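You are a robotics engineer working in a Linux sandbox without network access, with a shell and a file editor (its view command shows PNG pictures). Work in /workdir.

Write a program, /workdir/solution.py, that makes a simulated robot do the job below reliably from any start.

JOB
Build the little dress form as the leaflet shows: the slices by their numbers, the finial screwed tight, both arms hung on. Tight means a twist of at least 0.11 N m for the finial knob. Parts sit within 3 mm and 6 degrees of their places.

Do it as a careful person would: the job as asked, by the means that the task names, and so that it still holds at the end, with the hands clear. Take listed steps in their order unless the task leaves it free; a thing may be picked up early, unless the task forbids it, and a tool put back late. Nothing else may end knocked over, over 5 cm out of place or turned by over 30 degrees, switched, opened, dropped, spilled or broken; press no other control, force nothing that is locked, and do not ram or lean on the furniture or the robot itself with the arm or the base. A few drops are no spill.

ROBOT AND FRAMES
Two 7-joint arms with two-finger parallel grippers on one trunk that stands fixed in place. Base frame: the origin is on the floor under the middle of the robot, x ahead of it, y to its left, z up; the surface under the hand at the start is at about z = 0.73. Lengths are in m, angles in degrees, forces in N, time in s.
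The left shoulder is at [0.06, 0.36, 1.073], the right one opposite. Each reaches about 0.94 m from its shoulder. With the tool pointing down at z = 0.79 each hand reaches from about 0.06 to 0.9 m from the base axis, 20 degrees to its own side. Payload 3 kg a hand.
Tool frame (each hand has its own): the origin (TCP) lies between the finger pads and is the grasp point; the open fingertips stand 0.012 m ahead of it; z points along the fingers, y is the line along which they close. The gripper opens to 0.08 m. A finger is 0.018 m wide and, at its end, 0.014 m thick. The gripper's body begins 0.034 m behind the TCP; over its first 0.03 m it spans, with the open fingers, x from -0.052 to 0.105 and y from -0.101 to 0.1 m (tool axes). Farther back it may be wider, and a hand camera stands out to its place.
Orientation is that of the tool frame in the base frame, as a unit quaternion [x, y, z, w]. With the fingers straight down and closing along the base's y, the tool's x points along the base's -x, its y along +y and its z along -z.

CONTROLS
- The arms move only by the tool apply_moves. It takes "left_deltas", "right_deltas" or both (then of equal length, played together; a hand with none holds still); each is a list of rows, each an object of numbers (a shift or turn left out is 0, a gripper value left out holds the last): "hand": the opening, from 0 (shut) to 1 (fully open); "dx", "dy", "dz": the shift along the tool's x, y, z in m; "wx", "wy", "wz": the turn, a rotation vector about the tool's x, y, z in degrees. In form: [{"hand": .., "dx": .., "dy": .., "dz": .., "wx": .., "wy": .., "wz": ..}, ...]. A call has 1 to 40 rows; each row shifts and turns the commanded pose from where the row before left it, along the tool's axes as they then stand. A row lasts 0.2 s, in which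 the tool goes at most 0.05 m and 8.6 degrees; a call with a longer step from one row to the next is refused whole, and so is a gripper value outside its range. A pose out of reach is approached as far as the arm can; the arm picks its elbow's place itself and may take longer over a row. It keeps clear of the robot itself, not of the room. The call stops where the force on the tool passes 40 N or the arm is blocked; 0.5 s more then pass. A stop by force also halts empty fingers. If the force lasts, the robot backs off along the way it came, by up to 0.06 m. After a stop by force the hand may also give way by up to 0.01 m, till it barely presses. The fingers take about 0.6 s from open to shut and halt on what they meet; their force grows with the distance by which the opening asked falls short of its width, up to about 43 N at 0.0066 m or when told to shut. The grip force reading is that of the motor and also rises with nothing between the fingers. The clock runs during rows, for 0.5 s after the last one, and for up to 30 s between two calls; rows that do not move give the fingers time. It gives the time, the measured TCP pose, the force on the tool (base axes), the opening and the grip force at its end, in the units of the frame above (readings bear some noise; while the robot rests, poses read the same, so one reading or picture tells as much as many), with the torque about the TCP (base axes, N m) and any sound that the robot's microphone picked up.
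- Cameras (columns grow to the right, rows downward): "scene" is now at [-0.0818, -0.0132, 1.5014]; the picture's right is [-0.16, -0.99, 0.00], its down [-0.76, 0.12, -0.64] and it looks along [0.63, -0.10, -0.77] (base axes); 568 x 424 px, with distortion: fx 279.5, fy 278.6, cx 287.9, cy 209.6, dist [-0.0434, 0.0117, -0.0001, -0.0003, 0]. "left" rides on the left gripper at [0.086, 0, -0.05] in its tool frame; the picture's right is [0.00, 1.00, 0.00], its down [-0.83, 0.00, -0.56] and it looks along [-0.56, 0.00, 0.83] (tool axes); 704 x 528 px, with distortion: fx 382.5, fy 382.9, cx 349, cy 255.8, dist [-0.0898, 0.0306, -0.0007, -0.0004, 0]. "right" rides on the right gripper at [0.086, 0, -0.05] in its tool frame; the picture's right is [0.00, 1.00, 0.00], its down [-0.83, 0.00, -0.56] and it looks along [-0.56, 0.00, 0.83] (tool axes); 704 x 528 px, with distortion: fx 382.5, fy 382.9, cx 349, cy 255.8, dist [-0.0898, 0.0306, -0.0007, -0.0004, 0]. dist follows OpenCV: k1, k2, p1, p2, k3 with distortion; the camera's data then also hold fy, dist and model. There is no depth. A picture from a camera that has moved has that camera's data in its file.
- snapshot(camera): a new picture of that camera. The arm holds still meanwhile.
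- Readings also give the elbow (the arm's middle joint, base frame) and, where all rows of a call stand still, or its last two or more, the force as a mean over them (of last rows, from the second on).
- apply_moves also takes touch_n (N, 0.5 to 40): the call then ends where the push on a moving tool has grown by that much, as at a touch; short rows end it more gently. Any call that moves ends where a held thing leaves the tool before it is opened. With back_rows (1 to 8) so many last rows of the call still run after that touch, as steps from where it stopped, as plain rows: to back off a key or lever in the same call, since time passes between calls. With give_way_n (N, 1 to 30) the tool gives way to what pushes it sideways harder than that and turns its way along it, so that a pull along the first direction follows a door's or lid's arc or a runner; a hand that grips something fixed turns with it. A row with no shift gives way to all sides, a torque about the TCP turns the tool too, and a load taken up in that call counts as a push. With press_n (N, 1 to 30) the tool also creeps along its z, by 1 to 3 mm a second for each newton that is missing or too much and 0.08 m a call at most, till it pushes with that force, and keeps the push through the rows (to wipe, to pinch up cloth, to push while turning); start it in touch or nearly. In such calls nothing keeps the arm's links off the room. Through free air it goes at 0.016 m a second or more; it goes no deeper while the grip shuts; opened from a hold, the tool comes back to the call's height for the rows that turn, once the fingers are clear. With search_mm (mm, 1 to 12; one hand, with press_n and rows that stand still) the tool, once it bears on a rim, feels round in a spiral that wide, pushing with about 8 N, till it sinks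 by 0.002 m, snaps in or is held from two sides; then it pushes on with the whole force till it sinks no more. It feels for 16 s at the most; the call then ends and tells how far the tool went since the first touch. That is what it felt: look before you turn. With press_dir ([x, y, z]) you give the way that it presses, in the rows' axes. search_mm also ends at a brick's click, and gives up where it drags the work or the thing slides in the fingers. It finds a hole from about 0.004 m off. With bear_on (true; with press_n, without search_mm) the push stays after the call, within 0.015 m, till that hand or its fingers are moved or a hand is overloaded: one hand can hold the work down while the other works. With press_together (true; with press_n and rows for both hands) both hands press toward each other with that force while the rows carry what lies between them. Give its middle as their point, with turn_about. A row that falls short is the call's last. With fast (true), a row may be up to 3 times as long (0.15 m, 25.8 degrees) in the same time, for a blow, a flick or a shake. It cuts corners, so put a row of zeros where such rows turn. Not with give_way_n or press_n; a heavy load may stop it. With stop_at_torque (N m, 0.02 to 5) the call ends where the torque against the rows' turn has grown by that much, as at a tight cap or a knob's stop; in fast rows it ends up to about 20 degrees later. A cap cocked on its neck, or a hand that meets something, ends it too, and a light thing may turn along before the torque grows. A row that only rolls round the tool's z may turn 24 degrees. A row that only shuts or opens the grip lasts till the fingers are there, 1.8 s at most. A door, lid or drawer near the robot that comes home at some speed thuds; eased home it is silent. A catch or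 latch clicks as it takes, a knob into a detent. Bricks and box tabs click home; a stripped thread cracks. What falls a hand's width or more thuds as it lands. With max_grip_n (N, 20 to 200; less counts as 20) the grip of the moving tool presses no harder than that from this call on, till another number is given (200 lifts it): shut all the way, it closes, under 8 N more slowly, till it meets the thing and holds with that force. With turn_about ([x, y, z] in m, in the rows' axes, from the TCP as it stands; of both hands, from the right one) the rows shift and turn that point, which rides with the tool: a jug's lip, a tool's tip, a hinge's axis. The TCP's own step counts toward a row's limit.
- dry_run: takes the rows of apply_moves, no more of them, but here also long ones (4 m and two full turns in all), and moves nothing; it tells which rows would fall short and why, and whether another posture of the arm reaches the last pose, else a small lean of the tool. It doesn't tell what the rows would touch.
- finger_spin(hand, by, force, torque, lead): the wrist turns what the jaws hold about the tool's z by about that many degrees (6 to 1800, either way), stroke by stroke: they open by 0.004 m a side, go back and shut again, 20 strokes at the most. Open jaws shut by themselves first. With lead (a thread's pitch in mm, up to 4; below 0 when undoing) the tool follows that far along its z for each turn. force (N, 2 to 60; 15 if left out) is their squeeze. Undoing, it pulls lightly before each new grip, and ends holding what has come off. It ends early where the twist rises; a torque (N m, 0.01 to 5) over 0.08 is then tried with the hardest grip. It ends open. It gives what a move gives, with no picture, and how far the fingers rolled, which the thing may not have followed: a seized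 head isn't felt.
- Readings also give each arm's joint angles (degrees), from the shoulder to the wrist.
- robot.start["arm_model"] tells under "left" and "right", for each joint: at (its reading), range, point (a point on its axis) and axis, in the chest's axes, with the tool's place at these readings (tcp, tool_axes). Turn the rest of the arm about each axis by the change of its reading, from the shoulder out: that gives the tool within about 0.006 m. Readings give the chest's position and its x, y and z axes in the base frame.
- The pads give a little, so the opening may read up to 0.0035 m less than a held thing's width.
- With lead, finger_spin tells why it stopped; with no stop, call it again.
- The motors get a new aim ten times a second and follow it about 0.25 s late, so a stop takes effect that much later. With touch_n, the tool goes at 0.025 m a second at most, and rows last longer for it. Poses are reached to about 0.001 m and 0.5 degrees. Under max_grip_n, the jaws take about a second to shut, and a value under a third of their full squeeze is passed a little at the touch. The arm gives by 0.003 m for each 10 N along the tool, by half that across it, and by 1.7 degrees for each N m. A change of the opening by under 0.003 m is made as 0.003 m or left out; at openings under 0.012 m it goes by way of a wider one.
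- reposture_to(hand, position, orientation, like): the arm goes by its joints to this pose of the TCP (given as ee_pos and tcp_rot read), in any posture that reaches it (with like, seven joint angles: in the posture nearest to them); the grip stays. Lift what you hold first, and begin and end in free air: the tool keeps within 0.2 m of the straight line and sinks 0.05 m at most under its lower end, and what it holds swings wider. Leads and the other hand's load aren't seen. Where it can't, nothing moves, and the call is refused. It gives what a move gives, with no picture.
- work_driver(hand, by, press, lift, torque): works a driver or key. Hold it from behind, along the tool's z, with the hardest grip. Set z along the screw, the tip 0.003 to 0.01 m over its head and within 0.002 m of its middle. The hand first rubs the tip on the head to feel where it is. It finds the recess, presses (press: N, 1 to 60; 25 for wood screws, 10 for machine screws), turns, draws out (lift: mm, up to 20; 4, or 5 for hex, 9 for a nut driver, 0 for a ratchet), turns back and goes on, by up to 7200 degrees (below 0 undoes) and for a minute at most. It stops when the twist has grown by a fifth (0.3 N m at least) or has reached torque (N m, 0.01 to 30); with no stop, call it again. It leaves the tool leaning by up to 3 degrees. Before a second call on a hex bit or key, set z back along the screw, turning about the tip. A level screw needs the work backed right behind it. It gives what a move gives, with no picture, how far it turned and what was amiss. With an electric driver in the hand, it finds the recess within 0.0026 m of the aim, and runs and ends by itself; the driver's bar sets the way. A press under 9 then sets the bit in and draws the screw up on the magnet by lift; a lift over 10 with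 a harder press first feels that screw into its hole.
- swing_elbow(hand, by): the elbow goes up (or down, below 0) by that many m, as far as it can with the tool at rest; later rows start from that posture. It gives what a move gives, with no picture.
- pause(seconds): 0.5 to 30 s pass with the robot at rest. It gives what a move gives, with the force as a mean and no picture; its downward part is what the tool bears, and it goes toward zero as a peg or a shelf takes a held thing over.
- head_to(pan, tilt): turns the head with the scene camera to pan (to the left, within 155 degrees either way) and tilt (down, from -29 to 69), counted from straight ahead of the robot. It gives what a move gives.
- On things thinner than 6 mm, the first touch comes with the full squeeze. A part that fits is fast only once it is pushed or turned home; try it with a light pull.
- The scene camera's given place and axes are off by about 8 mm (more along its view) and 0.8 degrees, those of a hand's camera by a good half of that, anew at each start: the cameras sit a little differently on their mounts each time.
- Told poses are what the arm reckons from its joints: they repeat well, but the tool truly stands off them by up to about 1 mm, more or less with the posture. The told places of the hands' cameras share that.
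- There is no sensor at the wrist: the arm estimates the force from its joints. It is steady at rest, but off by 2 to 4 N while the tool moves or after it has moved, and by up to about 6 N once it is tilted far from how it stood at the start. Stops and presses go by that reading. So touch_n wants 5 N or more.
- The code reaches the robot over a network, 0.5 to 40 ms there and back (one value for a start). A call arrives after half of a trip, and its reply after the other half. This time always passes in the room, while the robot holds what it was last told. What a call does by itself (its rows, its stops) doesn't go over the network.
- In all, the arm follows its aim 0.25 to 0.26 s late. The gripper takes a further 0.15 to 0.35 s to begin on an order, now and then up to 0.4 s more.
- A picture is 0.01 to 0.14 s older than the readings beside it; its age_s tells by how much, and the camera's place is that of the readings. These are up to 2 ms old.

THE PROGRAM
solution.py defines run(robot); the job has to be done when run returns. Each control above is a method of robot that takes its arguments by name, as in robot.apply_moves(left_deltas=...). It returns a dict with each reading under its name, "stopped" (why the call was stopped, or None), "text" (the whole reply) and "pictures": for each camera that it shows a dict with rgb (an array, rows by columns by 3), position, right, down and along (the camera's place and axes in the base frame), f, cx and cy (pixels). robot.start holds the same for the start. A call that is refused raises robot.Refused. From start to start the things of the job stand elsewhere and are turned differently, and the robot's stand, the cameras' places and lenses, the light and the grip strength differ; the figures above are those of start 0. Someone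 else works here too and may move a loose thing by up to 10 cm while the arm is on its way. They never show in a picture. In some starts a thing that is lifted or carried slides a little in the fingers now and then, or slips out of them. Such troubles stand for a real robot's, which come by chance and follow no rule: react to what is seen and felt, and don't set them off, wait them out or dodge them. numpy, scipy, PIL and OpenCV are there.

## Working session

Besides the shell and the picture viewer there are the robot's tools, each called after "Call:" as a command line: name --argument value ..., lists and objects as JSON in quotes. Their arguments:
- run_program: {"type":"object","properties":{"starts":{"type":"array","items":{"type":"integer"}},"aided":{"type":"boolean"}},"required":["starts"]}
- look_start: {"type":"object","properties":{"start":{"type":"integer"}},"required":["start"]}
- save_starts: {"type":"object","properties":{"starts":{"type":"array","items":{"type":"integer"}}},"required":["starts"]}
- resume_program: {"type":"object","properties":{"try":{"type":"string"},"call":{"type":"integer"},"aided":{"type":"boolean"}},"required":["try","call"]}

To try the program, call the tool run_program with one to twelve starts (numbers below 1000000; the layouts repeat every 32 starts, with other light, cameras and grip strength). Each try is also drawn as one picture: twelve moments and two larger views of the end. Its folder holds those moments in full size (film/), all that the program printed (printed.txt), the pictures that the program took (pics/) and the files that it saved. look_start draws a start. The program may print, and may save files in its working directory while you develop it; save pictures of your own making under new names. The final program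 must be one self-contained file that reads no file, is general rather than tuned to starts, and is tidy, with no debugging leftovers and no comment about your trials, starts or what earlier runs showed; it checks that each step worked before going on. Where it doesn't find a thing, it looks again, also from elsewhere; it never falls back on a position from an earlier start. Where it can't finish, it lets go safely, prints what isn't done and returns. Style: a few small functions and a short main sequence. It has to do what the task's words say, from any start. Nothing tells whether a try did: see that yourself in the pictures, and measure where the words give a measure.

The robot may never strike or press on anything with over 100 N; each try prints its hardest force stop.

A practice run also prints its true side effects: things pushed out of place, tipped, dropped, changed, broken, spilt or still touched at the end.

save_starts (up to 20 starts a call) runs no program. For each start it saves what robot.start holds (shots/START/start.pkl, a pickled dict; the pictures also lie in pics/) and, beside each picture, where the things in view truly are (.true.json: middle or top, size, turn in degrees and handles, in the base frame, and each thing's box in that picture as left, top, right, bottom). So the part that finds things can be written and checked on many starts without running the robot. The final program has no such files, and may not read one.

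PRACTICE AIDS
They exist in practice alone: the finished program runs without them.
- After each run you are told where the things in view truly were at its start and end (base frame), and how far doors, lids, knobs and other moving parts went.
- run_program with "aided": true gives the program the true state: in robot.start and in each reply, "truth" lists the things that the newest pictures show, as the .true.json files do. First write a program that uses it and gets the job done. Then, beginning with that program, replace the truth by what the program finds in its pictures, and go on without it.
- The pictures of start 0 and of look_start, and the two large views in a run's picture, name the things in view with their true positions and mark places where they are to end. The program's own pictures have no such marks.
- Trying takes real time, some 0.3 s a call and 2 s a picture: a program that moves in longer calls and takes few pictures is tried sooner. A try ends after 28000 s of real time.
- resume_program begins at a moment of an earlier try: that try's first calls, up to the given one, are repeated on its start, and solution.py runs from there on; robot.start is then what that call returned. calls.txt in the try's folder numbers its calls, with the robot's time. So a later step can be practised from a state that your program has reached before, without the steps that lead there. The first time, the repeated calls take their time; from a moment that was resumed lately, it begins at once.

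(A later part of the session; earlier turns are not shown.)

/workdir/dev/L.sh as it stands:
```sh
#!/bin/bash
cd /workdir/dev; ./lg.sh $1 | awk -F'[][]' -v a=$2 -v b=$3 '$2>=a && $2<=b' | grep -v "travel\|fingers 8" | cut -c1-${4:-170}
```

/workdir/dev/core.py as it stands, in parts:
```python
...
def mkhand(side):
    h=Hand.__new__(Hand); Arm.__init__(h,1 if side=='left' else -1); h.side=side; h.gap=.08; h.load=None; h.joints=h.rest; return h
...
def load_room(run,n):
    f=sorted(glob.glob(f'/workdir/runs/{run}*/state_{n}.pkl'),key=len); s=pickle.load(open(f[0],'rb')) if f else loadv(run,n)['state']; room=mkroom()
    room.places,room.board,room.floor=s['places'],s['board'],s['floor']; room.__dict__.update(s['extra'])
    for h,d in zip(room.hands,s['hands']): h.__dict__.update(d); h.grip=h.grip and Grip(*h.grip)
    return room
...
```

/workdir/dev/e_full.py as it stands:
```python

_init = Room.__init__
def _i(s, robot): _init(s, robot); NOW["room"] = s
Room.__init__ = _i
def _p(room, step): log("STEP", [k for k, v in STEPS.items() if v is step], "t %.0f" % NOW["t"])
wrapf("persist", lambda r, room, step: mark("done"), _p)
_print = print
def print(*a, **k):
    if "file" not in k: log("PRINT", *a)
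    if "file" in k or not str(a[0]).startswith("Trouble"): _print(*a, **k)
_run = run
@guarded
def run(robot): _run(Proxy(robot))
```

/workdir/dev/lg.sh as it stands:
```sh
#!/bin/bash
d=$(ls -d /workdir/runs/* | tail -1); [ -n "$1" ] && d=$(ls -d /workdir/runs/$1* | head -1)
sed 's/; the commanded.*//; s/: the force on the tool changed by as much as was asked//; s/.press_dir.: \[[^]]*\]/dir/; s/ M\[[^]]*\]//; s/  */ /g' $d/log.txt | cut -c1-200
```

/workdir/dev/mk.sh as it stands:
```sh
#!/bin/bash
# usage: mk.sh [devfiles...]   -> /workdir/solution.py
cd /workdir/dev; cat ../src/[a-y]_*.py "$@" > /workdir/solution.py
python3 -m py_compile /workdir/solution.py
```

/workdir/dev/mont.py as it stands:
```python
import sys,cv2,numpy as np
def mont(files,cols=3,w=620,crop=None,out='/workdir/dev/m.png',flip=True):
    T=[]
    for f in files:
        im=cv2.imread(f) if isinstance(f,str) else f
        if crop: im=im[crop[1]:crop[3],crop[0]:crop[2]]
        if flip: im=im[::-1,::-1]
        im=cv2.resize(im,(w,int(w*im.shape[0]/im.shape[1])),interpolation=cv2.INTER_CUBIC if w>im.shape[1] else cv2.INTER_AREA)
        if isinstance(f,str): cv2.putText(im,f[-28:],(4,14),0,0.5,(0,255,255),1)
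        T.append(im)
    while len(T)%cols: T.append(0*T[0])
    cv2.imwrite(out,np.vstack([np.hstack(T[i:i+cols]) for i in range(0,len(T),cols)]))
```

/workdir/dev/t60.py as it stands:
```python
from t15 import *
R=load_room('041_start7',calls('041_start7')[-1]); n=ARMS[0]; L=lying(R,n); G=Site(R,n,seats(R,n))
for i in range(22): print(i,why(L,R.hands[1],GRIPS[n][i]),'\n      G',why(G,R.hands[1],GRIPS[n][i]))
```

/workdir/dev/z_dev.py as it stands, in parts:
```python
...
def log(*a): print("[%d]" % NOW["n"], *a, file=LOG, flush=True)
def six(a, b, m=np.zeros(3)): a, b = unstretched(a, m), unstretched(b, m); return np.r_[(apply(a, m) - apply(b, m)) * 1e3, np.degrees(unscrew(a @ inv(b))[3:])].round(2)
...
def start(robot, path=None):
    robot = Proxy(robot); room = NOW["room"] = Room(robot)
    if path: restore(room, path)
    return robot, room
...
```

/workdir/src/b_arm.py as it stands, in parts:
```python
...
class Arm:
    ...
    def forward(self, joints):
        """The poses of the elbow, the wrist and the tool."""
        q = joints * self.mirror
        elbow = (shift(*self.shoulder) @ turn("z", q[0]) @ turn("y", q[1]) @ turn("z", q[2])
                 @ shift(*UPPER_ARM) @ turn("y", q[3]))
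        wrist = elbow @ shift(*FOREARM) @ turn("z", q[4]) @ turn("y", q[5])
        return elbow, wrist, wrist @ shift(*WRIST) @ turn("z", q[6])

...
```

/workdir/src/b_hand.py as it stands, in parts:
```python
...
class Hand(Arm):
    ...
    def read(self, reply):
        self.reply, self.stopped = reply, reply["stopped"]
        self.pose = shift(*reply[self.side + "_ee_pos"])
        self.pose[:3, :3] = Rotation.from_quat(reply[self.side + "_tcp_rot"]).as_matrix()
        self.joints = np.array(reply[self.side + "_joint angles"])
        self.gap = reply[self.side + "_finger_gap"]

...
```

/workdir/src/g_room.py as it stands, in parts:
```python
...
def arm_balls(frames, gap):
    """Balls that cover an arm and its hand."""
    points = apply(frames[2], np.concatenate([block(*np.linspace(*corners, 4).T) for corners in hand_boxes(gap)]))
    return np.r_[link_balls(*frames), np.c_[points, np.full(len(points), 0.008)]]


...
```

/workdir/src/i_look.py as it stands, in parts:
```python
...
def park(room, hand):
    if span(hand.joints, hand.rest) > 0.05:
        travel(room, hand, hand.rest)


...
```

```bash
cd /workdir/dev; python3 t60.py 2>&1 | cut -c1-170; ./L.sh 041_start7 690 720 200
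```

```text
0 z[-0.01  0.73 -0.69] floor 41.6 {'rack': array([-2., -2., -2.]), 'first arm': array([17.4,  9.3,  6.1]), 'second arm': array([-1.5, -1.5, -1.5])} IK True arm -26 
      G z[-0.09 -0.76 -0.64] floor 50.0 {'disc': array([-1.5, -1.5, -1.5]), 'midriff': array([37.1, 21.4, -0.2]), 'rib': array([16.9,  1.7, -1.5]), 'bust': array([-1.5, -
1 z[-0.01  0.6  -0.8 ] floor 50.0 {'rack': array([ 5.8, -2. , -2. ]), 'first arm': array([28.3,  9.3,  7.1]), 'second arm': array([ 4.7, -1.5, -1.5])} IK True arm 41 
      G z[-0.07 -0.64 -0.77] floor 50.0 {'disc': array([-1.5, -1.5, -1.5]), 'rib': array([33.4, 18.9, -1.5]), 'bust': array([14.5, -0.4, -1.5]), 'shoulder': array([ 1.5, 
2 z[-0.01  0.45 -0.89] floor 50.0 {'rack': array([24.6,  4.6, -2. ]), 'first arm': array([29.3,  9.3,  7.1]), 'second arm': array([14.8, -1.5, -1.5])} IK True arm 56 
      G z[-0.06 -0.5  -0.87] floor 50.0 {'disc': array([-1.5,  2.5, -1.5]), 'bust': array([34. , 18.8, -1.3]), 'shoulder': array([18.3, -1.5, -1.5]), 'neck': array([-1.5,
3 z[-0.01  0.29 -0.96] floor 50.0 {'rack': array([44.1, 16.3,  2. ]), 'first arm': array([28.6,  9.7,  7.1]), 'second arm': array([33.3, 12.5, -1.5])} IK True arm 72 
      G z[-0.04 -0.34 -0.94] floor 50.0 {'disc': array([13.2,  0.6, -1.5]), 'shoulder': array([35.4, 15.6, -1.5]), 'neck': array([ 8.6,  5.2, -1.5]), 'finial': array([-1.
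4 z[-0.    0.12 -0.99] floor 50.0 {'first arm': array([28.6,  9.9,  7.1])} IK True arm 62 
      G z[-0.02 -0.17 -0.98] floor 50.0 {'disc': array([30.7, 12.9, -1.5]), 'shoulder': array([45.5, 15.4,  7.5]), 'neck': array([23.6, 10.3, -1.2]), 'finial': array([ 4.
5 z[ 0.   -0.06 -1.  ] floor 50.0 {'first arm': array([29.2, 10.4,  7.1])} IK True arm 37 
      G z[-0. -0. -1.] floor 50.0 {'disc': array([48.1, 25.6,  3.1]), 'shoulder': array([45.3, 15.8,  7. ]), 'neck': array([38.6, 17.4,  4.1]), 'finial': array([19.3,  0.
6 z[ 0.   -0.23 -0.97] floor 50.0 {'first arm': array([30.4,  9.9,  7.1])} IK True arm 20 
      G z[ 0.02  0.17 -0.98] floor 50.0 {'shoulder': array([45.7, 16.7,  5.8]), 'neck': array([50. , 27.4,  5. ]), 'finial': array([34. ,  8.3, -1.5])} IK True arm 53
7 z[ 0.01 -0.4  -0.92] floor 50.0 {'first arm': array([31.4,  9.4,  7.1])} IK True arm 5 
      G z[ 0.04  0.34 -0.94] floor 50.0 {'shoulder': array([46.6, 18. ,  4.8]), 'finial': array([48.5, 18.9, -1.5])} IK True arm 66
8 z[ 0.01 -0.55 -0.84] floor 50.0 {'first arm': array([31.2,  9.2,  7.1])} IK True arm -21 
      G z[ 0.06  0.5  -0.87] floor 50.0 {'shoulder': array([48. , 17.9,  4.2])} IK True arm 78
9 z[ 0.01 -0.69 -0.73] floor 50.0 {'first arm': array([29.9,  9.3,  7.1])} IK True arm -48 
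      G z[ 0.07  0.64 -0.77] floor 50.0 {'shoulder': array([48.1, 17.1,  4.2])} IK True arm 56
10 z[ 0.01 -0.8  -0.6 ] floor 50.0 {'first arm': array([28.9,  9.4,  7.1])} IK True arm -70 
      G z[ 0.09  0.76 -0.64] floor 50.0 {'shoulder': array([46.8, 15.9,  4.8])} IK True arm -1
11 z[ 0.01 -0.8  -0.6 ] floor 30.7 {'first arm': array([28.9,  9.4,  7.1])} IK True arm -70 
      G z[ 0.09  0.76 -0.64] floor 50.0 {'shoulder': array([46.8, 15.9,  4.8])} IK True arm -23
12 z[ 0.01 -0.69 -0.73] floor 47.3 {'first arm': array([29.9,  9.3,  7.1])} IK True arm -66 
      G z[ 0.07  0.64 -0.77] floor 50.0 {'shoulder': array([48.1, 17.1,  4.2])} IK True arm 17
13 z[ 0.01 -0.55 -0.84] floor 50.0 {'first arm': array([31.2,  9.2,  7.1])} IK True arm -68 
      G z[ 0.06  0.5  -0.87] floor 50.0 {'shoulder': array([48. , 17.9,  4.2])} IK True arm 64
14 z[ 0.01 -0.4  -0.92] floor 50.0 {'first arm': array([31.4,  9.4,  7.1])} IK True arm -35 
      G z[ 0.04  0.34 -0.94] floor 50.0 {'shoulder': array([46.6, 18. ,  4.8])} IK True arm 66
15 z[ 0.   -0.23 -0.97] floor 50.0 {'first arm': array([30.4,  9.9,  7.1])} IK True arm 2 
      G z[ 0.02  0.17 -0.98] floor 50.0 {'shoulder': array([45.7, 16.7,  5.8]), 'finial': array([50. , 23.7,  5.7])} IK True arm 53
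16 z[ 0.   -0.06 -1.  ] floor 50.0 {'first arm': array([29.2, 10.4,  7.1])} IK True arm 37 
      G z[ 0.  0. -1.] floor 50.0 {'shoulder': array([45.3, 15.8,  7. ]), 'finial': array([43.5, 12.3, -1.5])} IK True arm 40
17 z[-0.    0.12 -0.99] floor 50.0 {'first arm': array([28.6,  9.9,  7.1])} IK True arm 62 
      G z[-0.02 -0.17 -0.98] floor 50.0 {'disc': array([50. , 26. ,  7.8]), 'shoulder': array([45.5, 15.4,  7.5]), 'neck': array([48.3, 20.9, -1.4]), 'finial': array([31.
18 z[-0.01  0.29 -0.96] floor 50.0 {'first arm': array([28.6,  9.7,  7.1])} IK True arm 72 
      G z[-0.04 -0.34 -0.94] floor 50.0 {'disc': array([41.6, 18.9, -1.5]), 'shoulder': array([46.2, 15.6,  7.6]), 'neck': array([35.8, 11. , -1.5]), 'finial': array([18.
19 z[-0.01  0.45 -0.89] floor 50.0 {'first arm': array([29.3,  9.3,  7.1])} IK True arm 56 
      G z[-0.06 -0.5  -0.87] floor 50.0 {'disc': array([29.4,  6.9, -1.5]), 'shoulder': array([47.5, 16.5,  6.8]), 'neck': array([23.5,  2.3, -1.5]), 'finial': array([ 7.
20 z[-0.01  0.6  -0.8 ] floor 50.0 {'rack': array([48.1, 18.3,  5.9]), 'first arm': array([30.6,  9.3,  7.1])} IK True arm 41 
      G z[-0.07 -0.64 -0.77] floor 50.0 {'disc': array([17. , -1.5, -1.5]), 'shoulder': array([38. , 16.2, -1.5]), 'neck': array([12.9, -1.5, -1.5]), 'finial': array([-1.
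21 z[-0.01  0.73 -0.69] floor 50.0 {'rack': array([37. , 15.9, -2. ]), 'first arm': array([32.4,  9.3,  6.1]), 'second arm': array([49.3, 16.9,  0.5])} IK True arm 24 
      G z[-0.09 -0.76 -0.64] floor 50.0 {'disc': array([ 4.5, -1.5, -1.5]), 'bust': array([47.3, 24.8,  2.3]), 'shoulder': array([26.2,  5.3, -1.5]), 'neck': array([ 3.9,
[690] move l {} err [ 0. 0.05 -0.3 0.03 -0.27 0.06] F[ 1.8 0.6 -1.6] gap 28.1/18
[692] judge shoulder 0.68 [ 0.65 0.5 0.11 -0.01 0.01 2.32] T [0.8 1.7 0.7] yaw -1.1 tilt 0.0/0
[692] judge shoulder 0.64 [ 0.39 0.28 0.11 -0.02 0.01 -1.38] T [0.5 1.4 0.7] yaw 0.2 tilt 0.0/0
[692] judge shoulder 0.69 [ 0.13 0.11 0.11 -0.02 0.01 -5.24] T [0.2 1.2 0.7] yaw 1.3 tilt 0.0/0
[692] SLACK None
[693] fingers 44 {} F[ 1.6 0.4 -1.8] gap 44.1/0
[694] move l {} err [-0.2 -0.2 -0.5 -0. -0. 0. ] F[ 0.6 1.6 -1.7] gap 44.1/0
[694] TAKE first arm right w22 tilt -12 cost 0.66
[702] judge first arm 0.79 [ 0.79 -1.12 -0.28 -1.81 -0.13 -0.57] T [ 0.1 -1.3 -0.9] yaw -0.2 tilt 3.6/3
[702] judge first arm 0.52 [ 0.04 -1.68 0.09 -1.5 -0.38 -4.64] T [ 5. -0.2 -0.6] yaw 25.8 tilt 3.3/3
[702] judge first arm 0.16 [ 1.37 -0.06 0.06 -1.6 0.22 5.4 ] T [10.4 5.7 -0.8] yaw 65.8 tilt 3.4/3
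[702] judge first arm 0.18 [ 0.89 -0.49 0.3 -1.52 0.08 1.65] T [11.3 11. -0.7] yaw 92.1 tilt 3.3/3
[702] judge first arm 0.13 [ 0.8 -0.94 0.16 -1.22 0.04 1.05] T [ 9.5 16.2 -1.1] yaw 121.4 tilt 3.0/3
[702] judge first arm 0.13 [ 1.02 -0.94 0.3 -1.39 -0.15 -1.11] T [ 5.5 20.3 -1. ] yaw 149.3 tilt 3.2/3
[702] judge first arm 0.16 [ 1.13 -1.5 -0.01 -0.83 -0.24 -1.29] T [-0.2 21.1 -1.4] yaw 179.1 tilt 2.6/3
[702] judge first arm 0.12 [ 0.95 -1.1 -0.24 -1.47 -0.12 -0.25] T [-6. 19.9 -1.5] yaw -149.8 tilt 3.2/3
[702] judge first arm 0.10 [ 0.86 -0.7 0.62 -1.19 -0.27 -0.71] T [-10.2 16. -0.5] yaw -120.3 tilt 3.0/3
[702] judge first arm 0.10 [ 0.86 -1.7 0.83 -0.52 -0.1 2.29] T [-11.5 9.3 -0.1] yaw -87.3 tilt 2.3/3
[702] judge first arm 0.21 [ 0.58 -0.76 0.25 -1.15 -0.29 -2.71] T [-10.2 4.5 -0.5] yaw -62.3 tilt 2.9/3
[702] judge first arm 0.47 [ 1.43 -1.52 0.13 -1.4 0.06 3.09] T [-5. -0.3 -0.5] yaw -26.5 tilt 3.2/3
[702] PRINT PUSH first arm
[702] PRINT Trouble: no grip is found for the first arm
[704] HUNT first arm
[711] judge first arm 0.77 [-0. 0.42 0.42 0.25 -0.11 0.17] T [ 0.1 -0.8 -0.5] yaw 0.0 tilt 3.3/3
[711] judge first arm 0.51 [-0.91 0.1 0. 0.12 -0.76 -4.16] T [ 4.8 0.4 -1. ] yaw 25.7 tilt 3.5/3
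[711] judge first arm 0.18 [-0.27 -0.05 -0.42 0.22 -0.53 -2.27] T [ 9.6 4.5 -1.7] yaw 57.6 tilt 3.4/3
[711] judge first arm 0.17 [ 0.07 -0.25 -0.65 0.47 -0.4 -2.35] T [11.4 10. -2.3] yaw 87.5 tilt 3.1/3
[711] judge first arm 0.24 [ 0.19 0.01 -0.14 0.43 -0.3 -1.82] T [ 9.9 15.9 -2.2] yaw 118.0 tilt 3.2/3
[711] judge first arm 0.18 [-0.01 0.37 0.17 0.43 -0.22 -0.22] T [ 5.4 20.4 -2.1] yaw 149.6 tilt 3.2/3
[711] judge first arm 0.19 [ 1.7 0.19 0.87 0.73 -0.26 -8.37] T [ 1.4 21.7 -1.5] yaw 171.5 tilt 2.8/3
[711] judge first arm 0.19 [-0.11 0.06 0.18 0.7 0. 1. ] T [-6. 19.9 -2.1] yaw -149.1 tilt 2.9/3
[711] judge first arm 0.11 [ 1.11 -0.27 -0.28 1.34 1.36 -0.29] T [-8.9 15.4 -2.3] yaw -120.4 tilt 2.7/3
[711] judge first arm 0.18 [ 1.81 -0.75 -0.27 1.19 2.11 1.91] T [-9.7 9.2 -1.9] yaw -88.2 tilt 3.2/3
[711] judge first arm 0.27 [ 0.77 0.14 0.46 0.83 1.08 -0.75] T [-9.1 4.4 -0.8] yaw -60.9 tilt 3.0/3
[711] judge first arm 0.49 [ 1.11 -0.09 0.73 0.26 0.36 5.99] T [-4.5 0.1 -0.3] yaw -24.2 tilt 3.3/3
[719] judge shoulder 0.07 [ 0.22 2.3 1.22 0.01 -0. -0.46] T [0.5 3.7 1.9] yaw -19.1 tilt 0.0/0
[719] judge shoulder 0.07 [-0.62 1.58 0.85 0.01 0. -1.58] T [-0.4 2.9 1.6] yaw -15.2 tilt 0.0/0
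[719] judge shoulder 0.58 [ 0.1 0.26 -0.1 -0.02 0.05 8.79] T [0.4 1.6 0.6] yaw 0.1 tilt 0.1/0
[719] judge shoulder 0.59 [ 0.05 0.3 -0.06 0. 0.05 3.95] T [0.3 1.6 0.6] yaw 0.3 tilt 0.0/0
[719] judge shoulder 0.62 [ 0.01 0.34 -0.03 0.02 0.05 -0.9 ] T [0.3 1.6 0.7] yaw 0.4 tilt 0.1/0
[719] judge shoulder 0.61 [-0.03 0.37 -0. 0.04 0.05 -5.76] T [0.2 1.5 0.7] yaw 0.6 tilt 0.1/0
[719] judge shoulder 0.23 [ 1.85 0.11 -0.05 0.06 -0. -6.05] T [2.1 1.2 0.7] yaw 5.3 tilt 0.1/0
[719] judge shoulder 0.09 [-1.22 0.87 -0.33 -0. -0. 0.55] T [-1. 2. 0.4] yaw 16.9 tilt 0.0/0
[719] judge shoulder 0.10 [-0.66 1.11 -0.91 0. 0. 0.02] T [-0.4 2.2 -0.2] yaw 21.4 tilt 0.0/0
[719] SLACK None
[719] PRINT PUSH first arm
[719] PRINT Trouble: no grip is found for the first arm
```

```bash
cd /workdir/dev; grep -v "^  File\|^    \|^ *\^" ../runs/041_start18/log.txt | awk -F'[][]' '$2>=780 && $2<=795 || $2>=903 && $2<=965' | cut -c1-260 | head -120
```

```text
[780]   judge first arm 0.63 [ 0.08  2.45 -2.68  3.24 -0.05 -0.01] T [-0.1  1.8 -0.7] yaw -2.2 tilt 3.2/3
[780]   judge first arm 0.62 [ 0.04 -3.31 -4.23 -4.61  0.01 -0.01] T [-0.1  1.9 -0.7] yaw -2.3 tilt 3.3/3
[780]   judge first arm 0.30 [ 0.07  6.09 -1.11  6.85 -0.01 -0.03] T [-0.1 -0.5  0.2] yaw -2.3 tilt 1.2/3
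[780]   judge first arm 0.14 [ 0.01  1.2  -8.18  5.63 -0.06 -0.  ] T [-0.1 11.9 -2.4] yaw -2.3 tilt 21.5/3
[780]   judge first arm 0.09 [ 0.02  3.27  1.17 -1.97  0.01 -0.  ] T [-0.1 -9.4  2.6] yaw -2.2 tilt 18.1/3
[780]   judge shoulder 0.62 [ 0.02  1.93  0.16 -0.01  0.01  0.  ] T [-0.3  1.5  0.1] yaw -0.3 tilt 0.0/0
[780]   sidehold [ 3.    0.25  3.11  0.33 -2.56  0.15]
[781]   move l {} err [ 0.15  0.52  0.82  0.21 -0.01 -0.01] F[ 1.4  0.7 -0.4] M[-0.09 -0.03 -0.02] gap 16.8/24
[783]   judge first arm 0.63 [ 0.09  1.89  0.21 -0.67 -0.08  0.07] T [ 0.2  1.  -1.1] yaw -2.2 tilt 0.5/0
[783]   judge first arm 0.21 [ 0.02  3.54 -3.13  4.36  0.01  0.01] T [ 0.1  9.  -3.2] yaw -2.3 tilt 12.6/0
[783]   judge first arm 0.26 [ 0.02  4.41 -1.83  0.24  0.01  0.01] T [ 0.1 -2.8 -3.6] yaw -2.2 tilt 7.5/0
[783]   judge first arm 0.21 [-0.01 -2.12 -5.4  -3.03  0.05  0.01] T [ 0.1  9.3 -3.3] yaw -2.4 tilt 13.2/0
[783]   judge first arm 0.15 [ 0.02  3.66 -2.95 -4.74  0.03  0.01] T [  0.1 -10.   -4.2] yaw -2.2 tilt 20.5/0
[783]   judge shoulder 0.62 [ 0.03  1.93  0.19 -0.01  0.01  0.  ] T [-0.3  1.5  0.2] yaw -0.3 tilt 0.0/0
[783]   sidehold [ 2.54  0.24  3.14  0.39 -1.89  0.05]
[785] REFUSED reposture_to it found no way there; nothing moved
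[786] REFUSED reposture_to it found no way there; nothing moved
[786] REFUSED reposture_to it found no way there; nothing moved
[787] REFUSED reposture_to it found no way there; nothing moved
[787] REFUSED reposture_to it found no way there; nothing moved
[788] REFUSED reposture_to it found no way there; nothing moved
[789] REFUSED reposture_to it found no way there; nothing moved
[790] REFUSED reposture_to it found no way there; nothing moved
[790] ASSUME FAIL from [ 58.7  -5.8 -43.2 147.3 -63.5  78.1 -10.3] want [ 60.4  -6.4 -45.  147.1 -63.2  78.4 -10.1] got [ 58.7  -5.8 -43.2 147.3 -63.5  78.1 -10.3] stopped None [-0.18 -0.37 -1.42 -0.49  0.37  0.52]
[790] ASSUME FAIL from [ 58.8  -5.4 -43.2 147.4 -63.8  78.  -10.1] want [ 60.4  -6.4 -45.  147.1 -63.2  78.4 -10.1] got [ 58.7  -5.8 -43.2 147.3 -63.5  78.1 -10.3] stopped None [-0.18 -0.37 -1.42 -0.49  0.37  0.52]
[790] ASSUME FAIL from [ 58.9  -5.2 -43.1 147.6 -64.5  77.7 -10.6] want [ 60.4  -6.4 -45.  147.1 -63.2  78.4 -10.1] got [ 58.7  -5.8 -43.2 147.3 -63.5  78.1 -10.3] stopped None [-0.18 -0.37 -1.42 -0.49  0.37  0.52]
[790] ASSUME FAIL from [ 65.6  -4.8 -49.3 147.9 -66.2  78.  -10.4] want [ 60.4  -6.4 -45.  147.1 -63.2  78.4 -10.1] got [ 58.7  -5.8 -43.2 147.3 -63.5  78.1 -10.3] stopped None [-0.18 -0.37 -1.42 -0.49  0.37  0.52]
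[790] ASSUME FAIL from [ 65.6  -4.8 -49.3 147.9 -66.2  78.  -10.4] want [ 55.1  -7.9 -40.6 146.4 -60.1  78.8  -9.8] got [ 58.7  -5.8 -43.2 147.3 -63.5  78.1 -10.3] stopped None [ 2.12  1.37 -9.15 -3.15  1.82  4.26]
[790] ASSUME FAIL from [ 66.9  -1.1 -48.8 149.6 -72.   76.2 -11.1] want [ 55.1  -7.9 -40.6 146.4 -60.1  78.8  -9.8] got [ 58.7  -5.8 -43.2 147.3 -63.5  78.1 -10.3] stopped None [ 2.12  1.37 -9.15 -3.15  1.82  4.26]
[790] ASSUME FAIL from [ 66.9  -1.1 -48.8 149.6 -72.   76.2 -11.1] want [ 43.3 -14.7 -32.5 143.2 -48.2  81.4  -8.5] got [ 58.7  -5.8 -43.2 147.3 -63.5  78.1 -10.3] stopped None [ 12.28   6.22 -45.89 -13.81   7.42  18.94]
[790] ASSUME FAIL from [ 90.9  12.8 -65.6 156.  -96.   70.9 -13.7] want [ 43.3 -14.7 -32.5 143.2 -48.2  81.4  -8.5] got [ 58.7  -5.8 -43.2 147.3 -63.5  78.1 -10.3] stopped None [ 12.28   6.22 -45.89 -13.81   7.42  18.94]
[790] PRINT Trouble: it found no way there; nothing moved
[791]   fingers 0 {} F[ 1.4  0.9 -0.3] M[0.02 0.08 0.05] gap 16.8/24
[791] PUT [ 0.53 -0.18  0.75] left w22 tilt 53 cost 1.62
[791] REFUSED reposture_to it found no way there; nothing moved
[791] REFUSED reposture_to it found no way there; nothing moved
[791] REFUSED reposture_to it found no way there; nothing moved
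[791] REFUSED reposture_to it found no way there; nothing moved
[791] REFUSED reposture_to it found no way there; nothing moved
[791] REFUSED reposture_to it found no way there; nothing moved
[791] ASSUME FAIL from [ 58.7  -5.8 -43.2 147.3 -63.5  78.1 -10.3] want [ 57.7  -6.4 -42.5 147.  -62.5  78.3 -10.2] got [ 58.7  -5.8 -43.2 147.3 -63.5  78.1 -10.3] stopped None [ 0.35  0.19 -2.53 -0.84  0.52  1.14]
[791] ASSUME FAIL from [ 58.7  -5.8 -43.2 147.3 -63.5  78.1 -10.3] want [ 56.8  -6.9 -41.8 146.8 -61.5  78.5 -10.1] got [ 58.7  -5.8 -43.2 147.3 -63.5  78.1 -10.3] stopped None [ 1.19  0.76 -4.87 -1.74  0.95  2.41]
[791] ASSUME FAIL from [ 58.7  -5.8 -43.2 147.3 -63.5  78.1 -10.3] want [ 54.8  -8.  -40.5 146.2 -59.5  78.9  -9.9] got [ 58.7  -5.8 -43.2 147.3 -63.5  78.1 -10.3] stopped None [ 2.86  1.8  -9.8  -3.54  1.83  4.92]
[791] ASSUME FAIL from [ 58.7  -5.8 -43.2 147.3 -63.5  78.1 -10.3] want [ 50.9 -10.3 -37.8 145.2 -55.6  79.8  -9.5] got [ 58.7  -5.8 -43.2 147.3 -63.5  78.1 -10.3] stopped None [  6.16   3.55 -20.67  -7.13   3.62   9.88]
[791] ASSUME FAIL from [ 58.7  -5.8 -43.2 147.3 -63.5  78.1 -10.3] want [ 43.1 -14.8 -32.4 143.  -47.6  81.5  -8.6] got [ 58.7  -5.8 -43.2 147.3 -63.5  78.1 -10.3] stopped None [ 12.76   5.73 -46.36 -14.29   7.38  19.45]
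[791] ASSUME FAIL from [ 58.7  -5.8 -43.2 147.3 -63.5  78.1 -10.3] want [ 27.6 -23.8 -21.6 138.7 -31.7  84.9  -6.9] got [ 58.7  -5.8 -43.2 147.3 -63.5  78.1 -10.3] stopped None [  27.66    4.92 -112.51  -28.41   15.58   36.62]
[791] PRINT Trouble: it found no way there; nothing moved
[792]   fingers 0 {} F[ 1.4  0.8 -0.4] M[0.02 0.09 0.05] gap 16.8/25
[792] PUT [ 0.53 -0.18  0.75] left w22 tilt 53 cost 1.62
[794]   travel r [ -4. -42.   0. 130.   0.  92.  -4.] dq 0.2 t 1329
[903] PRINT TOSS second arm [ 165.04 -379.9   334.04] from stand 408
[904]    apply_moves heard: thud
[905] PRINT Trouble: tossed
[907]   fingers 0 {} F[ 0.7 -1.4  1.6] M[ 0.13 -0.05 -0.11] gap 0.0/28
[908] HUNT second arm
[910]   travel r [-3. 35.  3. 81.  6. 70. 49.] dq 0.7 t 1522
[913]   travel r [  1.  35.  -3.  81.  -6.  70. -49.] dq 2.6 t 1526
[915]   judge second arm 0.01 [-0.13  0.09  0.36 -1.79 -0.78 -2.06] T [  2.7 -47.5  41.1] yaw 62.6 tilt 6.8/88
[915]   judge second arm 0.02 [-2.7  -0.53  0.07 -0.43 -2.21  5.55] T [ -5.5 -46.9  41.6] yaw 100.1 tilt 5.9/88
[915]   judge second arm 0.02 [ 0.23  0.24  0.23 -0.83 -0.88 -3.5 ] T [ -8.2 -48.   42.4] yaw 120.9 tilt 7.0/88
[915]   judge second arm 0.01 [ 0.53 -0.06 -0.25 -0.25  0.58  0.97] T [-11.9 -52.6  42.2] yaw 155.5 tilt 8.6/88
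[915]   judge second arm 0.01 [-0.08 -0.51  0.06 -0.59 -1.76  3.11] T [-13.7 -58.8  42.4] yaw -172.1 tilt 6.3/88
[915]   judge second arm 0.01 [-0.66 -0.11 -0.33 -0.66 -1.37  3.45] T [-12.6 -64.   41.4] yaw -141.7 tilt 6.6/88
[915]   judge second arm 0.01 [-0.11 -0.65  0.09 -0.8  -2.83  4.84] T [ -7.7 -68.5  41. ] yaw -110.5 tilt 5.2/88
[915]   judge second arm 0.01 [ 0.2   0.81  0.17 -1.68 -0.55  1.97] T [ -1.7 -68.3  40.3] yaw -83.6 tilt 7.1/88
[915]   judge second arm 0.01 [-1.03  0.21 -0.06 -0.73 -2.09 -0.19] T [  2.7 -67.1  39.4] yaw -55.6 tilt 5.9/88
[915]   judge second arm 0.01 [-0.28  0.44  0.28 -1.52 -0.62  0.22] T [  7.4 -62.5  39.5] yaw -25.3 tilt 7.1/88
[915]   judge second arm 0.01 [-1.36 -0.29  0.54 -1.24 -1.19  0.28] T [  7.6 -57.5  39.9] yaw 5.0 tilt 6.6/88
[915]   judge second arm 0.01 [-0.23 -0.41  0.09 -1.14 -1.02 -3.77] T [  6.9 -52.   40. ] yaw 31.0 tilt 6.7/88
[915]   refit second arm 0.08 s 1.000 [-2.2   3.86 -8.37 35.53  3.9  -4.49] T [  0.7 -43.8  32.4] yaw 54.4 tilt 40.6/88
[915]   search second arm 0.84 T [-0.3  0.7  0.2] yaw 0.0 tilt 88.1/88
[916] HUNT second arm
[918]   travel r [ 5. 41.  3. 78.  6. 67. 48.] dq 2.3 t 1540
[921]   travel r [  7.  41.  -3.  78.  -6.  67. -48.] dq 0.4 t 1544
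[923]   judge second arm 0.81 [-0.05 -0.25  0.12  0.42  0.11  0.1 ] T [-0.3  0.4  0.3] yaw 0.2 tilt 87.7/88
[923]   judge second arm 0.56 [-0.2   0.4   0.54  0.58  0.74  0.14] T [-2.6  1.4 -4.8] yaw 1.8 tilt 87.5/88
[923]   judge second arm 0.63 [-0.21  0.66  0.07 -1.31  1.28 -0.15] T [-7.3  1.9 -8.9] yaw 1.0 tilt 89.5/88
[923]   judge second arm 0.61 [ 0.63  0.45 -0.1  -1.42 -2.46 -0.57] T [-12.2   2.  -10. ] yaw 170.7 tilt 89.4/88
[923]   judge second arm 0.13 [ 0.38  0.36  0.17 -0.23 -2.25 -0.2 ] T [-18.    2.   -7.5] yaw 177.1 tilt 88.2/88
[923]   judge second arm 0.12 [ 0.07 -0.03 -0.07 -0.25 -0.13 -0.04] T [-22.    1.6  -3.1] yaw 179.0 tilt 88.3/88
[923]   judge second arm 0.12 [-0.01  0.3   0.23 -0.13  0.1   0.  ] T [-22.9   1.8   3. ] yaw -180.0 tilt 88.2/88
[923]   judge second arm 0.12 [ 0.56  0.55  0.44 -0.44  3.63 -0.13] T [-20.2   1.8   8.7] yaw -179.3 tilt 88.7/88
[923]   judge second arm 0.14 [-0.03  0.48  0.52  0.14 -0.1  -0.02] T [-16.2   1.4  12.4] yaw -175.5 tilt 88.0/88
[923]   judge second arm 0.29 [-0.14  0.34  0.45  0.31 -0.47  0.03] T [-10.5   1.   13.2] yaw -20.5 tilt 87.8/88
[923]   judge second arm 0.52 [ 0.19  0.19 -0.1  -0.07  0.87 -0.11] T [-4.7  0.7 10.5] yaw -2.7 tilt 88.2/88
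[923]   judge second arm 0.63 [ 0.15  0.54 -0.56 -1.66  0.52 -0.16] T [-1.   1.1  5.5] yaw -0.5 tilt 89.8/88
[926]   travel r [ -4. -42.   0. 130.   0.  92.  -4.] dq 0.1 t 1557
[929]   travel l [ 31.  14.   1. 126.   0.  -4.  -0.] dq 4.1 t 1563
[931]   judge shoulder 0.10 [-2.13  1.47  1.21  0.01 -0.01 -2.55] T [-2.6  0.8  1.5] yaw -22.1 tilt 0.0/0
[931]   judge shoulder 0.08 [ 0.5   0.57  1.01  0.   -0.01 -0.84] T [ 0.  -0.2  1.3] yaw -15.4 tilt 0.0/0
[931]   judge shoulder 0.47 [ 0.5  -0.29 -0.17 -0.05  0.03  9.66] T [ 0.  -1.1  0.1] yaw 0.1 tilt 0.1/0
[931]   judge shoulder 0.52 [ 0.42 -0.25 -0.11 -0.03  0.03  4.85] T [-0.1 -1.1  0.2] yaw 0.3 tilt 0.0/0
[931]   judge shoulder 0.53 [ 0.34 -0.2  -0.03 -0.02  0.04  0.05] T [-0.2 -1.1  0.3] yaw 0.5 tilt 0.0/0
[931]   judge shoulder 0.51 [ 0.27 -0.16  0.03 -0.01  0.04 -4.78] T [-0.2 -1.1  0.3] yaw 0.6 tilt 0.0/0
[931]   judge shoulder 0.49 [ 0.2  -0.13  0.09  0.    0.03 -9.6 ] T [-0.3 -1.1  0.4] yaw 0.8 tilt 0.0/0
[931]   judge shoulder 0.09 [-1.42  0.86 -0.07 -0.   -0.    1.09] T [-1.9 -0.1  0.2] yaw 16.5 tilt 0.0/0
[931]   judge shoulder 0.09 [-0.85  1.2  -0.27 -0.01 -0.    0.  ] T [-1.3  0.2  0. ] yaw 20.4 tilt 0.0/0
[931] SLACK None
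[931] TAKE second arm right w27 tilt -7 cost 2.82
[935]   travel l [ -4. -42.   0. 130.   0.  92.  -4.] dq 0.2 t 1581
[937]   travel r [   3.   59.    4.   67.    0.   61. -174.] dq 2.2 t 1586
[939]   judge second arm 0.68 [-0.33  0.3  -0.44 -0.05 -0.13 -0.28] T [-0.7  0.7 -0.1] yaw -0.1 tilt 87.7/88
[939]   judge second arm 0.45 [ 0.78  0.52  0.38  0.77 -0.19 -1.38] T [-1.7  1.3 -4.8] yaw 0.8 tilt 86.9/88
[939]   judge second arm 0.51 [-0.02  1.07 -0.06 -0.27  0.82  0.37] T [-7.1  2.1 -8.9] yaw 5.1 tilt 88.0/88
[939]   judge second arm 0.53 [ 0.11  0.85  0.13  0.28  1.31 -0.51] T [-12.8   2.2  -9.6] yaw 161.6 tilt 87.5/88
[939]   judge second arm 0.43 [ 0.87  0.95  0.17  0.48 -0.97 -1.24] T [-17.6   2.4  -7.4] yaw 174.7 tilt 87.2/88
[939]   judge second arm 0.52 [-0.02  0.24 -0.13  1.    0.2  -1.68] T [-22.1   1.6  -3. ] yaw 176.8 tilt 86.7/88
[939]   judge second arm 0.11 [ 0.03  0.43 -0.18  0.5   0.08 -1.  ] T [-22.9   1.6   2.7] yaw 179.2 tilt 87.2/88
[939]   judge second arm 0.10 [-0.4  -0.96 -0.5   1.96  0.31 -2.83] T [-21.2  -0.1   7.9] yaw -179.8 tilt 85.7/88
[939]   judge second arm 0.11 [ 0.12  0.28 -0.02  0.63 -0.23 -1.14] T [-16.1   0.8  12.1] yaw -174.5 tilt 87.0/88
[939]   judge second arm 0.12 [ 0.17  0.98  0.35  0.04 -2.52 -0.52] T [-10.2   1.3  13.3] yaw -31.6 tilt 87.5/88
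[939]   judge second arm 0.13 [-0.28 -0.13  0.03  0.67 -1.64 -1.25] T [-5.2  0.  10.8] yaw -5.6 tilt 86.9/88
[939]   judge second arm 0.31 [ 0.04 -1.1  -0.19  1.65  0.23 -2.53] T [-1.2 -0.9  6. ] yaw -4.3 tilt 86.1/88
[940]   fingers 41 {} F[-0.8 -0.4 -0.2] M[ 0.06 -0.03  0.04] gap 40.7/0
[941]   move r {} err [ 0.24  0.2   0.56  0.22 -0.23 -0.07] F[-0.7 -0.5  0.4] M[ 0.03 -0.04  0.02] gap 40.7/0
[942]   move r {'touch_n': 8} err [-0.06 -0.1  -0.34  0.22 -0.23 -0.07] F[-0.8 -1.6  1.1] M[ 0.18  0.06 -0.23] gap 40.7/0
[943]   fingers 0 {'max_grip_n': 30} F[-1.1 -1.7  1.2] M[ 0.19  0.03 -0.23] gap 22.5/26
[944]   move r {} err [ 0.14  0.3  -0.54  0.22  0.12 -0.18] F[-0.1 -1.8  0.7] M[ 0.21  0.04 -0.01] gap 22.3/27
[946]   judge second arm 0.51 [-0.31  0.31  0.14  0.31 -0.04 -0.11] T [-0.6  6.3 -0.4] yaw -0.3 tilt 87.5/88
[946]   refit second arm 0.56 s 0.857 [-1.11  0.24 -0.18  0.35  0.44  0.07] T [-1.4  6.2 -0.7] yaw -0.1 tilt 87.5/88
```

```bash
cd /workdir/dev; grep -v "^  File\|^    \|^ *\^" ../runs/041_start18/log.txt | awk -F'[][]' '$2>=946 && $2<=975' | grep -v judge | cut -c1-200 | head -40; grep "ASSUME" ../runs/041_start18/log.txt | tail -3 | cut -c1-260; sed -n '944,962p' ../runs/041_start18/calls.txt | cut -c1-250; grep -h "REFUSED" ../runs/0[3-4]*/log.txt | sed 's/^\[[0-9]*\]//' | sort | uniq -c
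```

```text
[946]   refit second arm 0.56 s 0.857 [-1.11  0.24 -0.18  0.35  0.44  0.07] T [-1.4  6.2 -0.7] yaw -0.1 tilt 87.5/88
[946]   hold [-1.08 -5.1  -0.1   0.09 -0.67 -0.12]
[946] PUT [ 0.53 -0.18  0.75] right w27 tilt -0 cost 2.51
[949]   travel r [ 21.  22.   0. 136.   0.  22.  21.] dq 0.3 t 1607
[951]   refit second arm 0.68 s 0.866 [ 1.19  4.5  -0.69  0.01 -0.62  0.16] T [ 2.5 -3.3 -1.3] yaw -0.5 tilt 89.7/90
[951]   hold [-2.32 -4.76  0.73  0.08 -1.29 -0.28]
[952]   move r {} err [-0.33 -0.39 -0.04  0.03  0.08 -0.06] F[ 0.8 -0.9  1. ] M[ 0.08  0.14 -0.05] gap 22.3/27
[953]   move r {'touch_n': 6} err [ 0.17 -0.39 -0.04  0.03  0.08 -0.06] F[-0.7 -0.8  0.7] M[ 0.17 -0.01  0.  ] gap 22.3/26
[954]   fingers 41 {} F[-0.6 -0.7  0.9] M[ 0.18 -0.01 -0.01] gap 41.2/0
[955]   move r {} err [-0.03  0.01  0.06  0.03 -0.03 -0.06] F[-0.1 -1.3 -0.1] M[ 0.14  0.   -0.2 ] gap 41.2/0
[958] TAKE second arm right w17 tilt -0 cost 1.88
[963]   travel r [ 53.  31. -25. 125.  26.  29.  99.] dq 0.5 t 1633
[965]   search second arm 0.83 T [-0.3  0.8 -0.7] yaw -0.0 tilt 87.6/88
[965] TAKE second arm left w19 tilt -2 cost 1.75
[969]   travel r [ -4. -42.   0. 130.   0.  92.  -4.] dq 0.1 t 1649
[972]   travel l [ 46.  45.  -1.  95.  -0.  37. -45.] dq 2.4 t 1655
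[975]   fingers 33 {} F[0.4 1.8 0.4] M[-0.1  -0.15 -0.03] gap 33.0/0
[1503] ASSUME FAIL from [ 53.7 -18.7 -40.8 161.5 -66.   73.5 -35.8] want [  90.1    3.8  -63.5  165.3 -109.9   61.7  -35.1] got [  69.8    1.   -44.8  164.7 -103.8   63.1  -35. ] stopped None [-4.56 12.26  2.35 -3.44 -0.81  7.75]
    log("ASSUME FAIL from", q0, "want", q.round(1), "got", h.joints, "stopped", h.stopped, six(h.pose, h.forward(q)[2])); raise
    log("ASSUME FAIL from", q0, "want", q.round(1), "got", h.joints, "stopped", h.stopped, six(h.pose, h.forward(q)[2])); raise
944 1596.7 s apply_moves
945 1597.8 s pause
946 1597.8 s snapshot
947 1600.5 s reposture_to
948 1604.2 s reposture_to
949 1607.2 s reposture_to
950 1608.2 s pause
951 1608.2 s snapshot
952 1609.7 s apply_moves
953 1611.4 s apply_moves
954 1612.3 s apply_moves
955 1614.2 s apply_moves
956 1615.2 s pause
957 1615.3 s snapshot
958 1616.5 s apply_moves
959 1623.5 s apply_moves
960 1627.5 s reposture_to
961 1629.3 s reposture_to
962 1631.1 s reposture_to
    505  REFUSED reposture_to it found no way there; nothing moved
```

```bash
cd /workdir/dev; cat > t61.py <<'E'
from core import *
h=mkhand('left'); r=mkhand('right')
for a,q in ((h,[90.1,3.8,-63.5,165.3,-109.9,61.7,-35.1]),(h,[69.8,1,-44.8,164.7,-103.8,63.1,-35]),(h,[53.7,-18.7,-40.8,161.5,-66,73.5,-35.8]),(r,[58.7,-5.8,-43.2,147.3,-63.5,78.1,-10.3]),(h,[58.7,-5.8,-43.2,147.3,-63.5,78.1,-10.3]),(h,[90.9,12.8,-65.6,156,-96,70.9,-13.7]),(h,[43.3,-14.7,-32.5,143.2,-48.2,81.4,-8.5])):
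    f=a.forward(np.array(q)); print(a.side,q,[x[:3,3].round(3) for x in f],f[2][:3,2].round(2))
E
python3 t61.py; grep -v "^  File\|^    \|^ *\^" ../runs/041_start18/log.txt | awk -F'[][]' '$2>=765 && $2<=786 || $2>=975 && $2<=1075' | grep  "travel\|REFU\|PRINT\|TAKE\|PUT" | cut -c1-200 | uniq -f1 | head -40; grep -c REFUSED ../runs/0[2-4]*/log.txt | grep -v ":0"
```

```text
left [90.1, 3.8, -63.5, 165.3, -109.9, 61.7, -35.1] [array([0.13, 0.3 , 1.39]), array([0.29, 0.25, 1.03]), array([0.43, 0.33, 0.88])] [ 0.74  0.58 -0.34]
left [69.8, 1, -44.8, 164.7, -103.8, 63.1, -35] [array([0.14, 0.32, 1.39]), array([0.3 , 0.25, 1.04]), array([0.43, 0.35, 0.88])] [ 0.66  0.65 -0.37]
left [53.7, -18.7, -40.8, 161.5, -66, 73.5, -35.8] [array([0.08, 0.43, 1.39]), array([0.33, 0.3 , 1.12]), array([0.38, 0.41, 0.93])] [ 0.02  0.78 -0.62]
right [58.7, -5.8, -43.2, 147.3, -63.5, 78.1, -10.3] [array([ 0.12, -0.37,  1.39]), array([ 0.4 , -0.27,  1.14]), array([ 0.46, -0.41,  0.97])] [ 0.01 -0.87 -0.49]
left [58.7, -5.8, -43.2, 147.3, -63.5, 78.1, -10.3] [array([0.12, 0.37, 1.39]), array([0.4 , 0.27, 1.14]), array([0.46, 0.41, 0.97])] [ 0.01  0.87 -0.49]
left [90.9, 12.8, -65.6, 156, -96, 70.9, -13.7] [array([0.13, 0.26, 1.37]), array([0.34, 0.23, 1.04]), array([0.48, 0.37, 0.94])] [ 0.6   0.79 -0.08]
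left [43.3, -14.7, -32.5, 143.2, -48.2, 81.4, -8.5] [array([0.08, 0.4 , 1.4 ]), array([0.41, 0.31, 1.21]), array([0.44, 0.42, 1.02])] [-0.18  0.7  -0.69]
[770]   travel l [-111.  -78.   85.   44.   66.  109.  108.] dq 2.3 t 1291
[777]   travel r [ 143.   62.  -77.  160. -142.   58.  -16.] dq 0.6 t 1309
[785] REFUSED reposture_to it found no way there; nothing moved
[986]   travel l [  23.   15.  -17.  133.  125.   42. -182.] dq 0.8 t 1676
[989]   travel r [   8.   47.   42.   82.    0.   39. -188.] dq 1.5 t 1684
[1005]   travel l [ -4. -42.   0. 130.   0.  92.  -4.] dq 0.2 t 1707
[1011]   travel r [ 75.  69. -81.  59.  58.  96. 107.] dq 3.9 t 1722
[1016] REFUSED reposture_to it found no way there; nothing moved
../runs/027_start1/log.txt:12
../runs/027_start4/log.txt:12
../runs/029_start4/log.txt:2
../runs/030_start1/log.txt:1
../runs/039_start11/log.txt:1
../runs/039_start14/log.txt:1
../runs/041_start18/log.txt:502
```

```bash
cd /workdir/dev; cat > e11.py <<'E'

@guarded
def run(robot):
    robot, room = start(robot)
    L, R = room.hands
    room.floor = 0.8
    for h in room.hands: park(room, h)
    def go(h, q):
        q = np.array(q, float); goal = h.forward(q)[2]
        try:
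            h.read(robot.reposture_to(hand=h.side, position=goal[:3, 3].tolist(), like=q.tolist(), orientation=Rotation.from_matrix(goal[:3, :3]).as_quat().tolist()))
            log("OK  ", q.round(), h.joints.round(), six(h.pose, goal))
        except robot.Refused as e:
            log("REF ", q.round(), h.joints.round())
    def line(h, q, n):
        for v in np.linspace(h.joints, q, n + 1)[1:]: go(h, v)
    line(L, [53.7, -18.7, -40.8, 161.5, -66, 73.5, -35.8], 2)
    line(L, [90.1, 3.8, -63.5, 165.3, -109.9, 61.7, -35.1], 1)
    line(L, [90.1, 3.8, -63.5, 165.3, -109.9, 61.7, -35.1], 4)
    line(L, L.rest, 3)
    line(R, [90.9, 12.8, -65.6, 156, -96, 70.9, -13.7], 3)
    line(R, [43.3, -14.7, -32.5, 143.2, -48.2, 81.4, -8.5], 1)
    line(R, [43.3, -14.7, -32.5, 143.2, -48.2, 81.4, -8.5], 4)
    line(R, [90.9, 12.8, -65.6, 156, -96, 70.9, -13.7], 8)
    line(R, [43.3, -14.7, -32.5, 143.2, -48.2, 81.4, -8.5], 8)
    line(R, R.rest, 2)
E
./mk.sh z_dev.py e_full.py e11.py; cat > t61.py <<'E'
from core import *
L=mkhand('left'); R=mkhand('right')
for l,r in (([-111,-78,85,44,66,109,108],[58.7,-5.8,-43.2,147.3,-63.5,78.1,-10.3]),([90.1,3.8,-63.5,165.3,-109.9,61.7,-35.1],[75,69,-81,59,58,96,107])):
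    a,b=arm_balls(L.forward(np.array(l)),.08),arm_balls(R.forward(np.array(r)),.08)
    print((cdist(a[:,:3],b[:,:3])-a[:,3:]-b[:,3]).min(),[x[:3,3].round(2) for x in L.forward(np.array(l))],[x[:3,3].round(2) for x in R.forward(np.array(r))])
print(load_room('041_start18',879).places['stand'][:3,3])
E
python3 t61.py
```

```text
0.03185627728480636 [array([0.25, 0.1 , 1.15]), array([ 0.56, -0.12,  1.23]), array([ 0.64, -0.08,  1.03])] [array([ 0.12, -0.37,  1.39]), array([ 0.4 , -0.27,  1.14]), array([ 0.46, -0.41,  0.97])]
0.0463902652957109 [array([0.13, 0.3 , 1.39]), array([0.29, 0.25, 1.03]), array([0.43, 0.33, 0.88])] [array([ 0.22, -0.09,  1.17]), array([0.56, 0.09, 1.23]), array([0.64, 0.08, 1.02])]
[0.64 0.   0.74]
```

Call:
run_program --starts '[18]' --aided true

```text
start 18: the program ran to its end; ended at 46 s after 39 calls; force stops 0; side effects: none; picture: runs/042_start18/film.png
truly, at the start (base frame, m): dress form stand middle [0.64, -0.001, 0.78], turned -90.0 degrees; hem slice middle [0.706, -0.168, 0.753], turned -148.0 degrees; hip slice middle [0.494, 0.314, 0.753], turned -57.0 degrees; belly slice middle [0.624, -0.362, 0.753], turned -169.0 degrees; waist slice middle [0.736, 0.26, 0.753], turned -117.0 degrees; midriff slice middle [0.568, -0.223, 0.753], turned 54.0 degrees; rib slice middle [0.64, 0.414, 0.753], turned -38.0 degrees; bust slice middle [0.621, 0.134, 0.753], turned 7.0 degrees; shoulder slice middle [0.501, -0.331, 0.754], turned 0.0 degrees; form neck middle [0.75, -0.038, 0.759], turned 133.0 degrees; neck disc middle [0.505, -0.001, 0.749], turned -90.0 degrees; form arm middle [0.72, -0.405, 0.797], turned -90.0 degrees; form arm middle [0.719, -0.306, 0.797], turned 90.0 degrees; finial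 knob middle [0.492, 0.203, 0.75], turned -160.0 degrees; dress form leaflet middle [0.902, 0.043, 0.863], turned -89.0 degrees; green work board middle [0.62, -0.001, 0.782], turned -90.0 degrees
truly, at the end (base frame, m): dress form stand middle [0.64, -0.001, 0.78], turned -90.0 degrees; hem slice middle [0.706, -0.168, 0.753], turned -148.0 degrees; hip slice middle [0.494, 0.314, 0.753], turned -57.0 degrees; belly slice middle [0.624, -0.362, 0.753], turned -169.0 degrees; waist slice middle [0.736, 0.26, 0.753], turned -117.0 degrees; midriff slice middle [0.568, -0.223, 0.753], turned 54.0 degrees; rib slice middle [0.64, 0.414, 0.753], turned -38.0 degrees; bust slice middle [0.621, 0.134, 0.753], turned 7.0 degrees; shoulder slice middle [0.501, -0.331, 0.754], turned 0.0 degrees; form neck middle [0.75, -0.038, 0.759], turned 133.0 degrees; neck disc middle [0.505, -0.001, 0.749], turned -90.0 degrees; form arm middle [0.72, -0.405, 0.797], turned -90.0 degrees; form arm middle [0.719, -0.306, 0.797], turned 90.0 degrees; finial knob middle [0.492, 0.203, 0.75], turned -160.0 degrees
```

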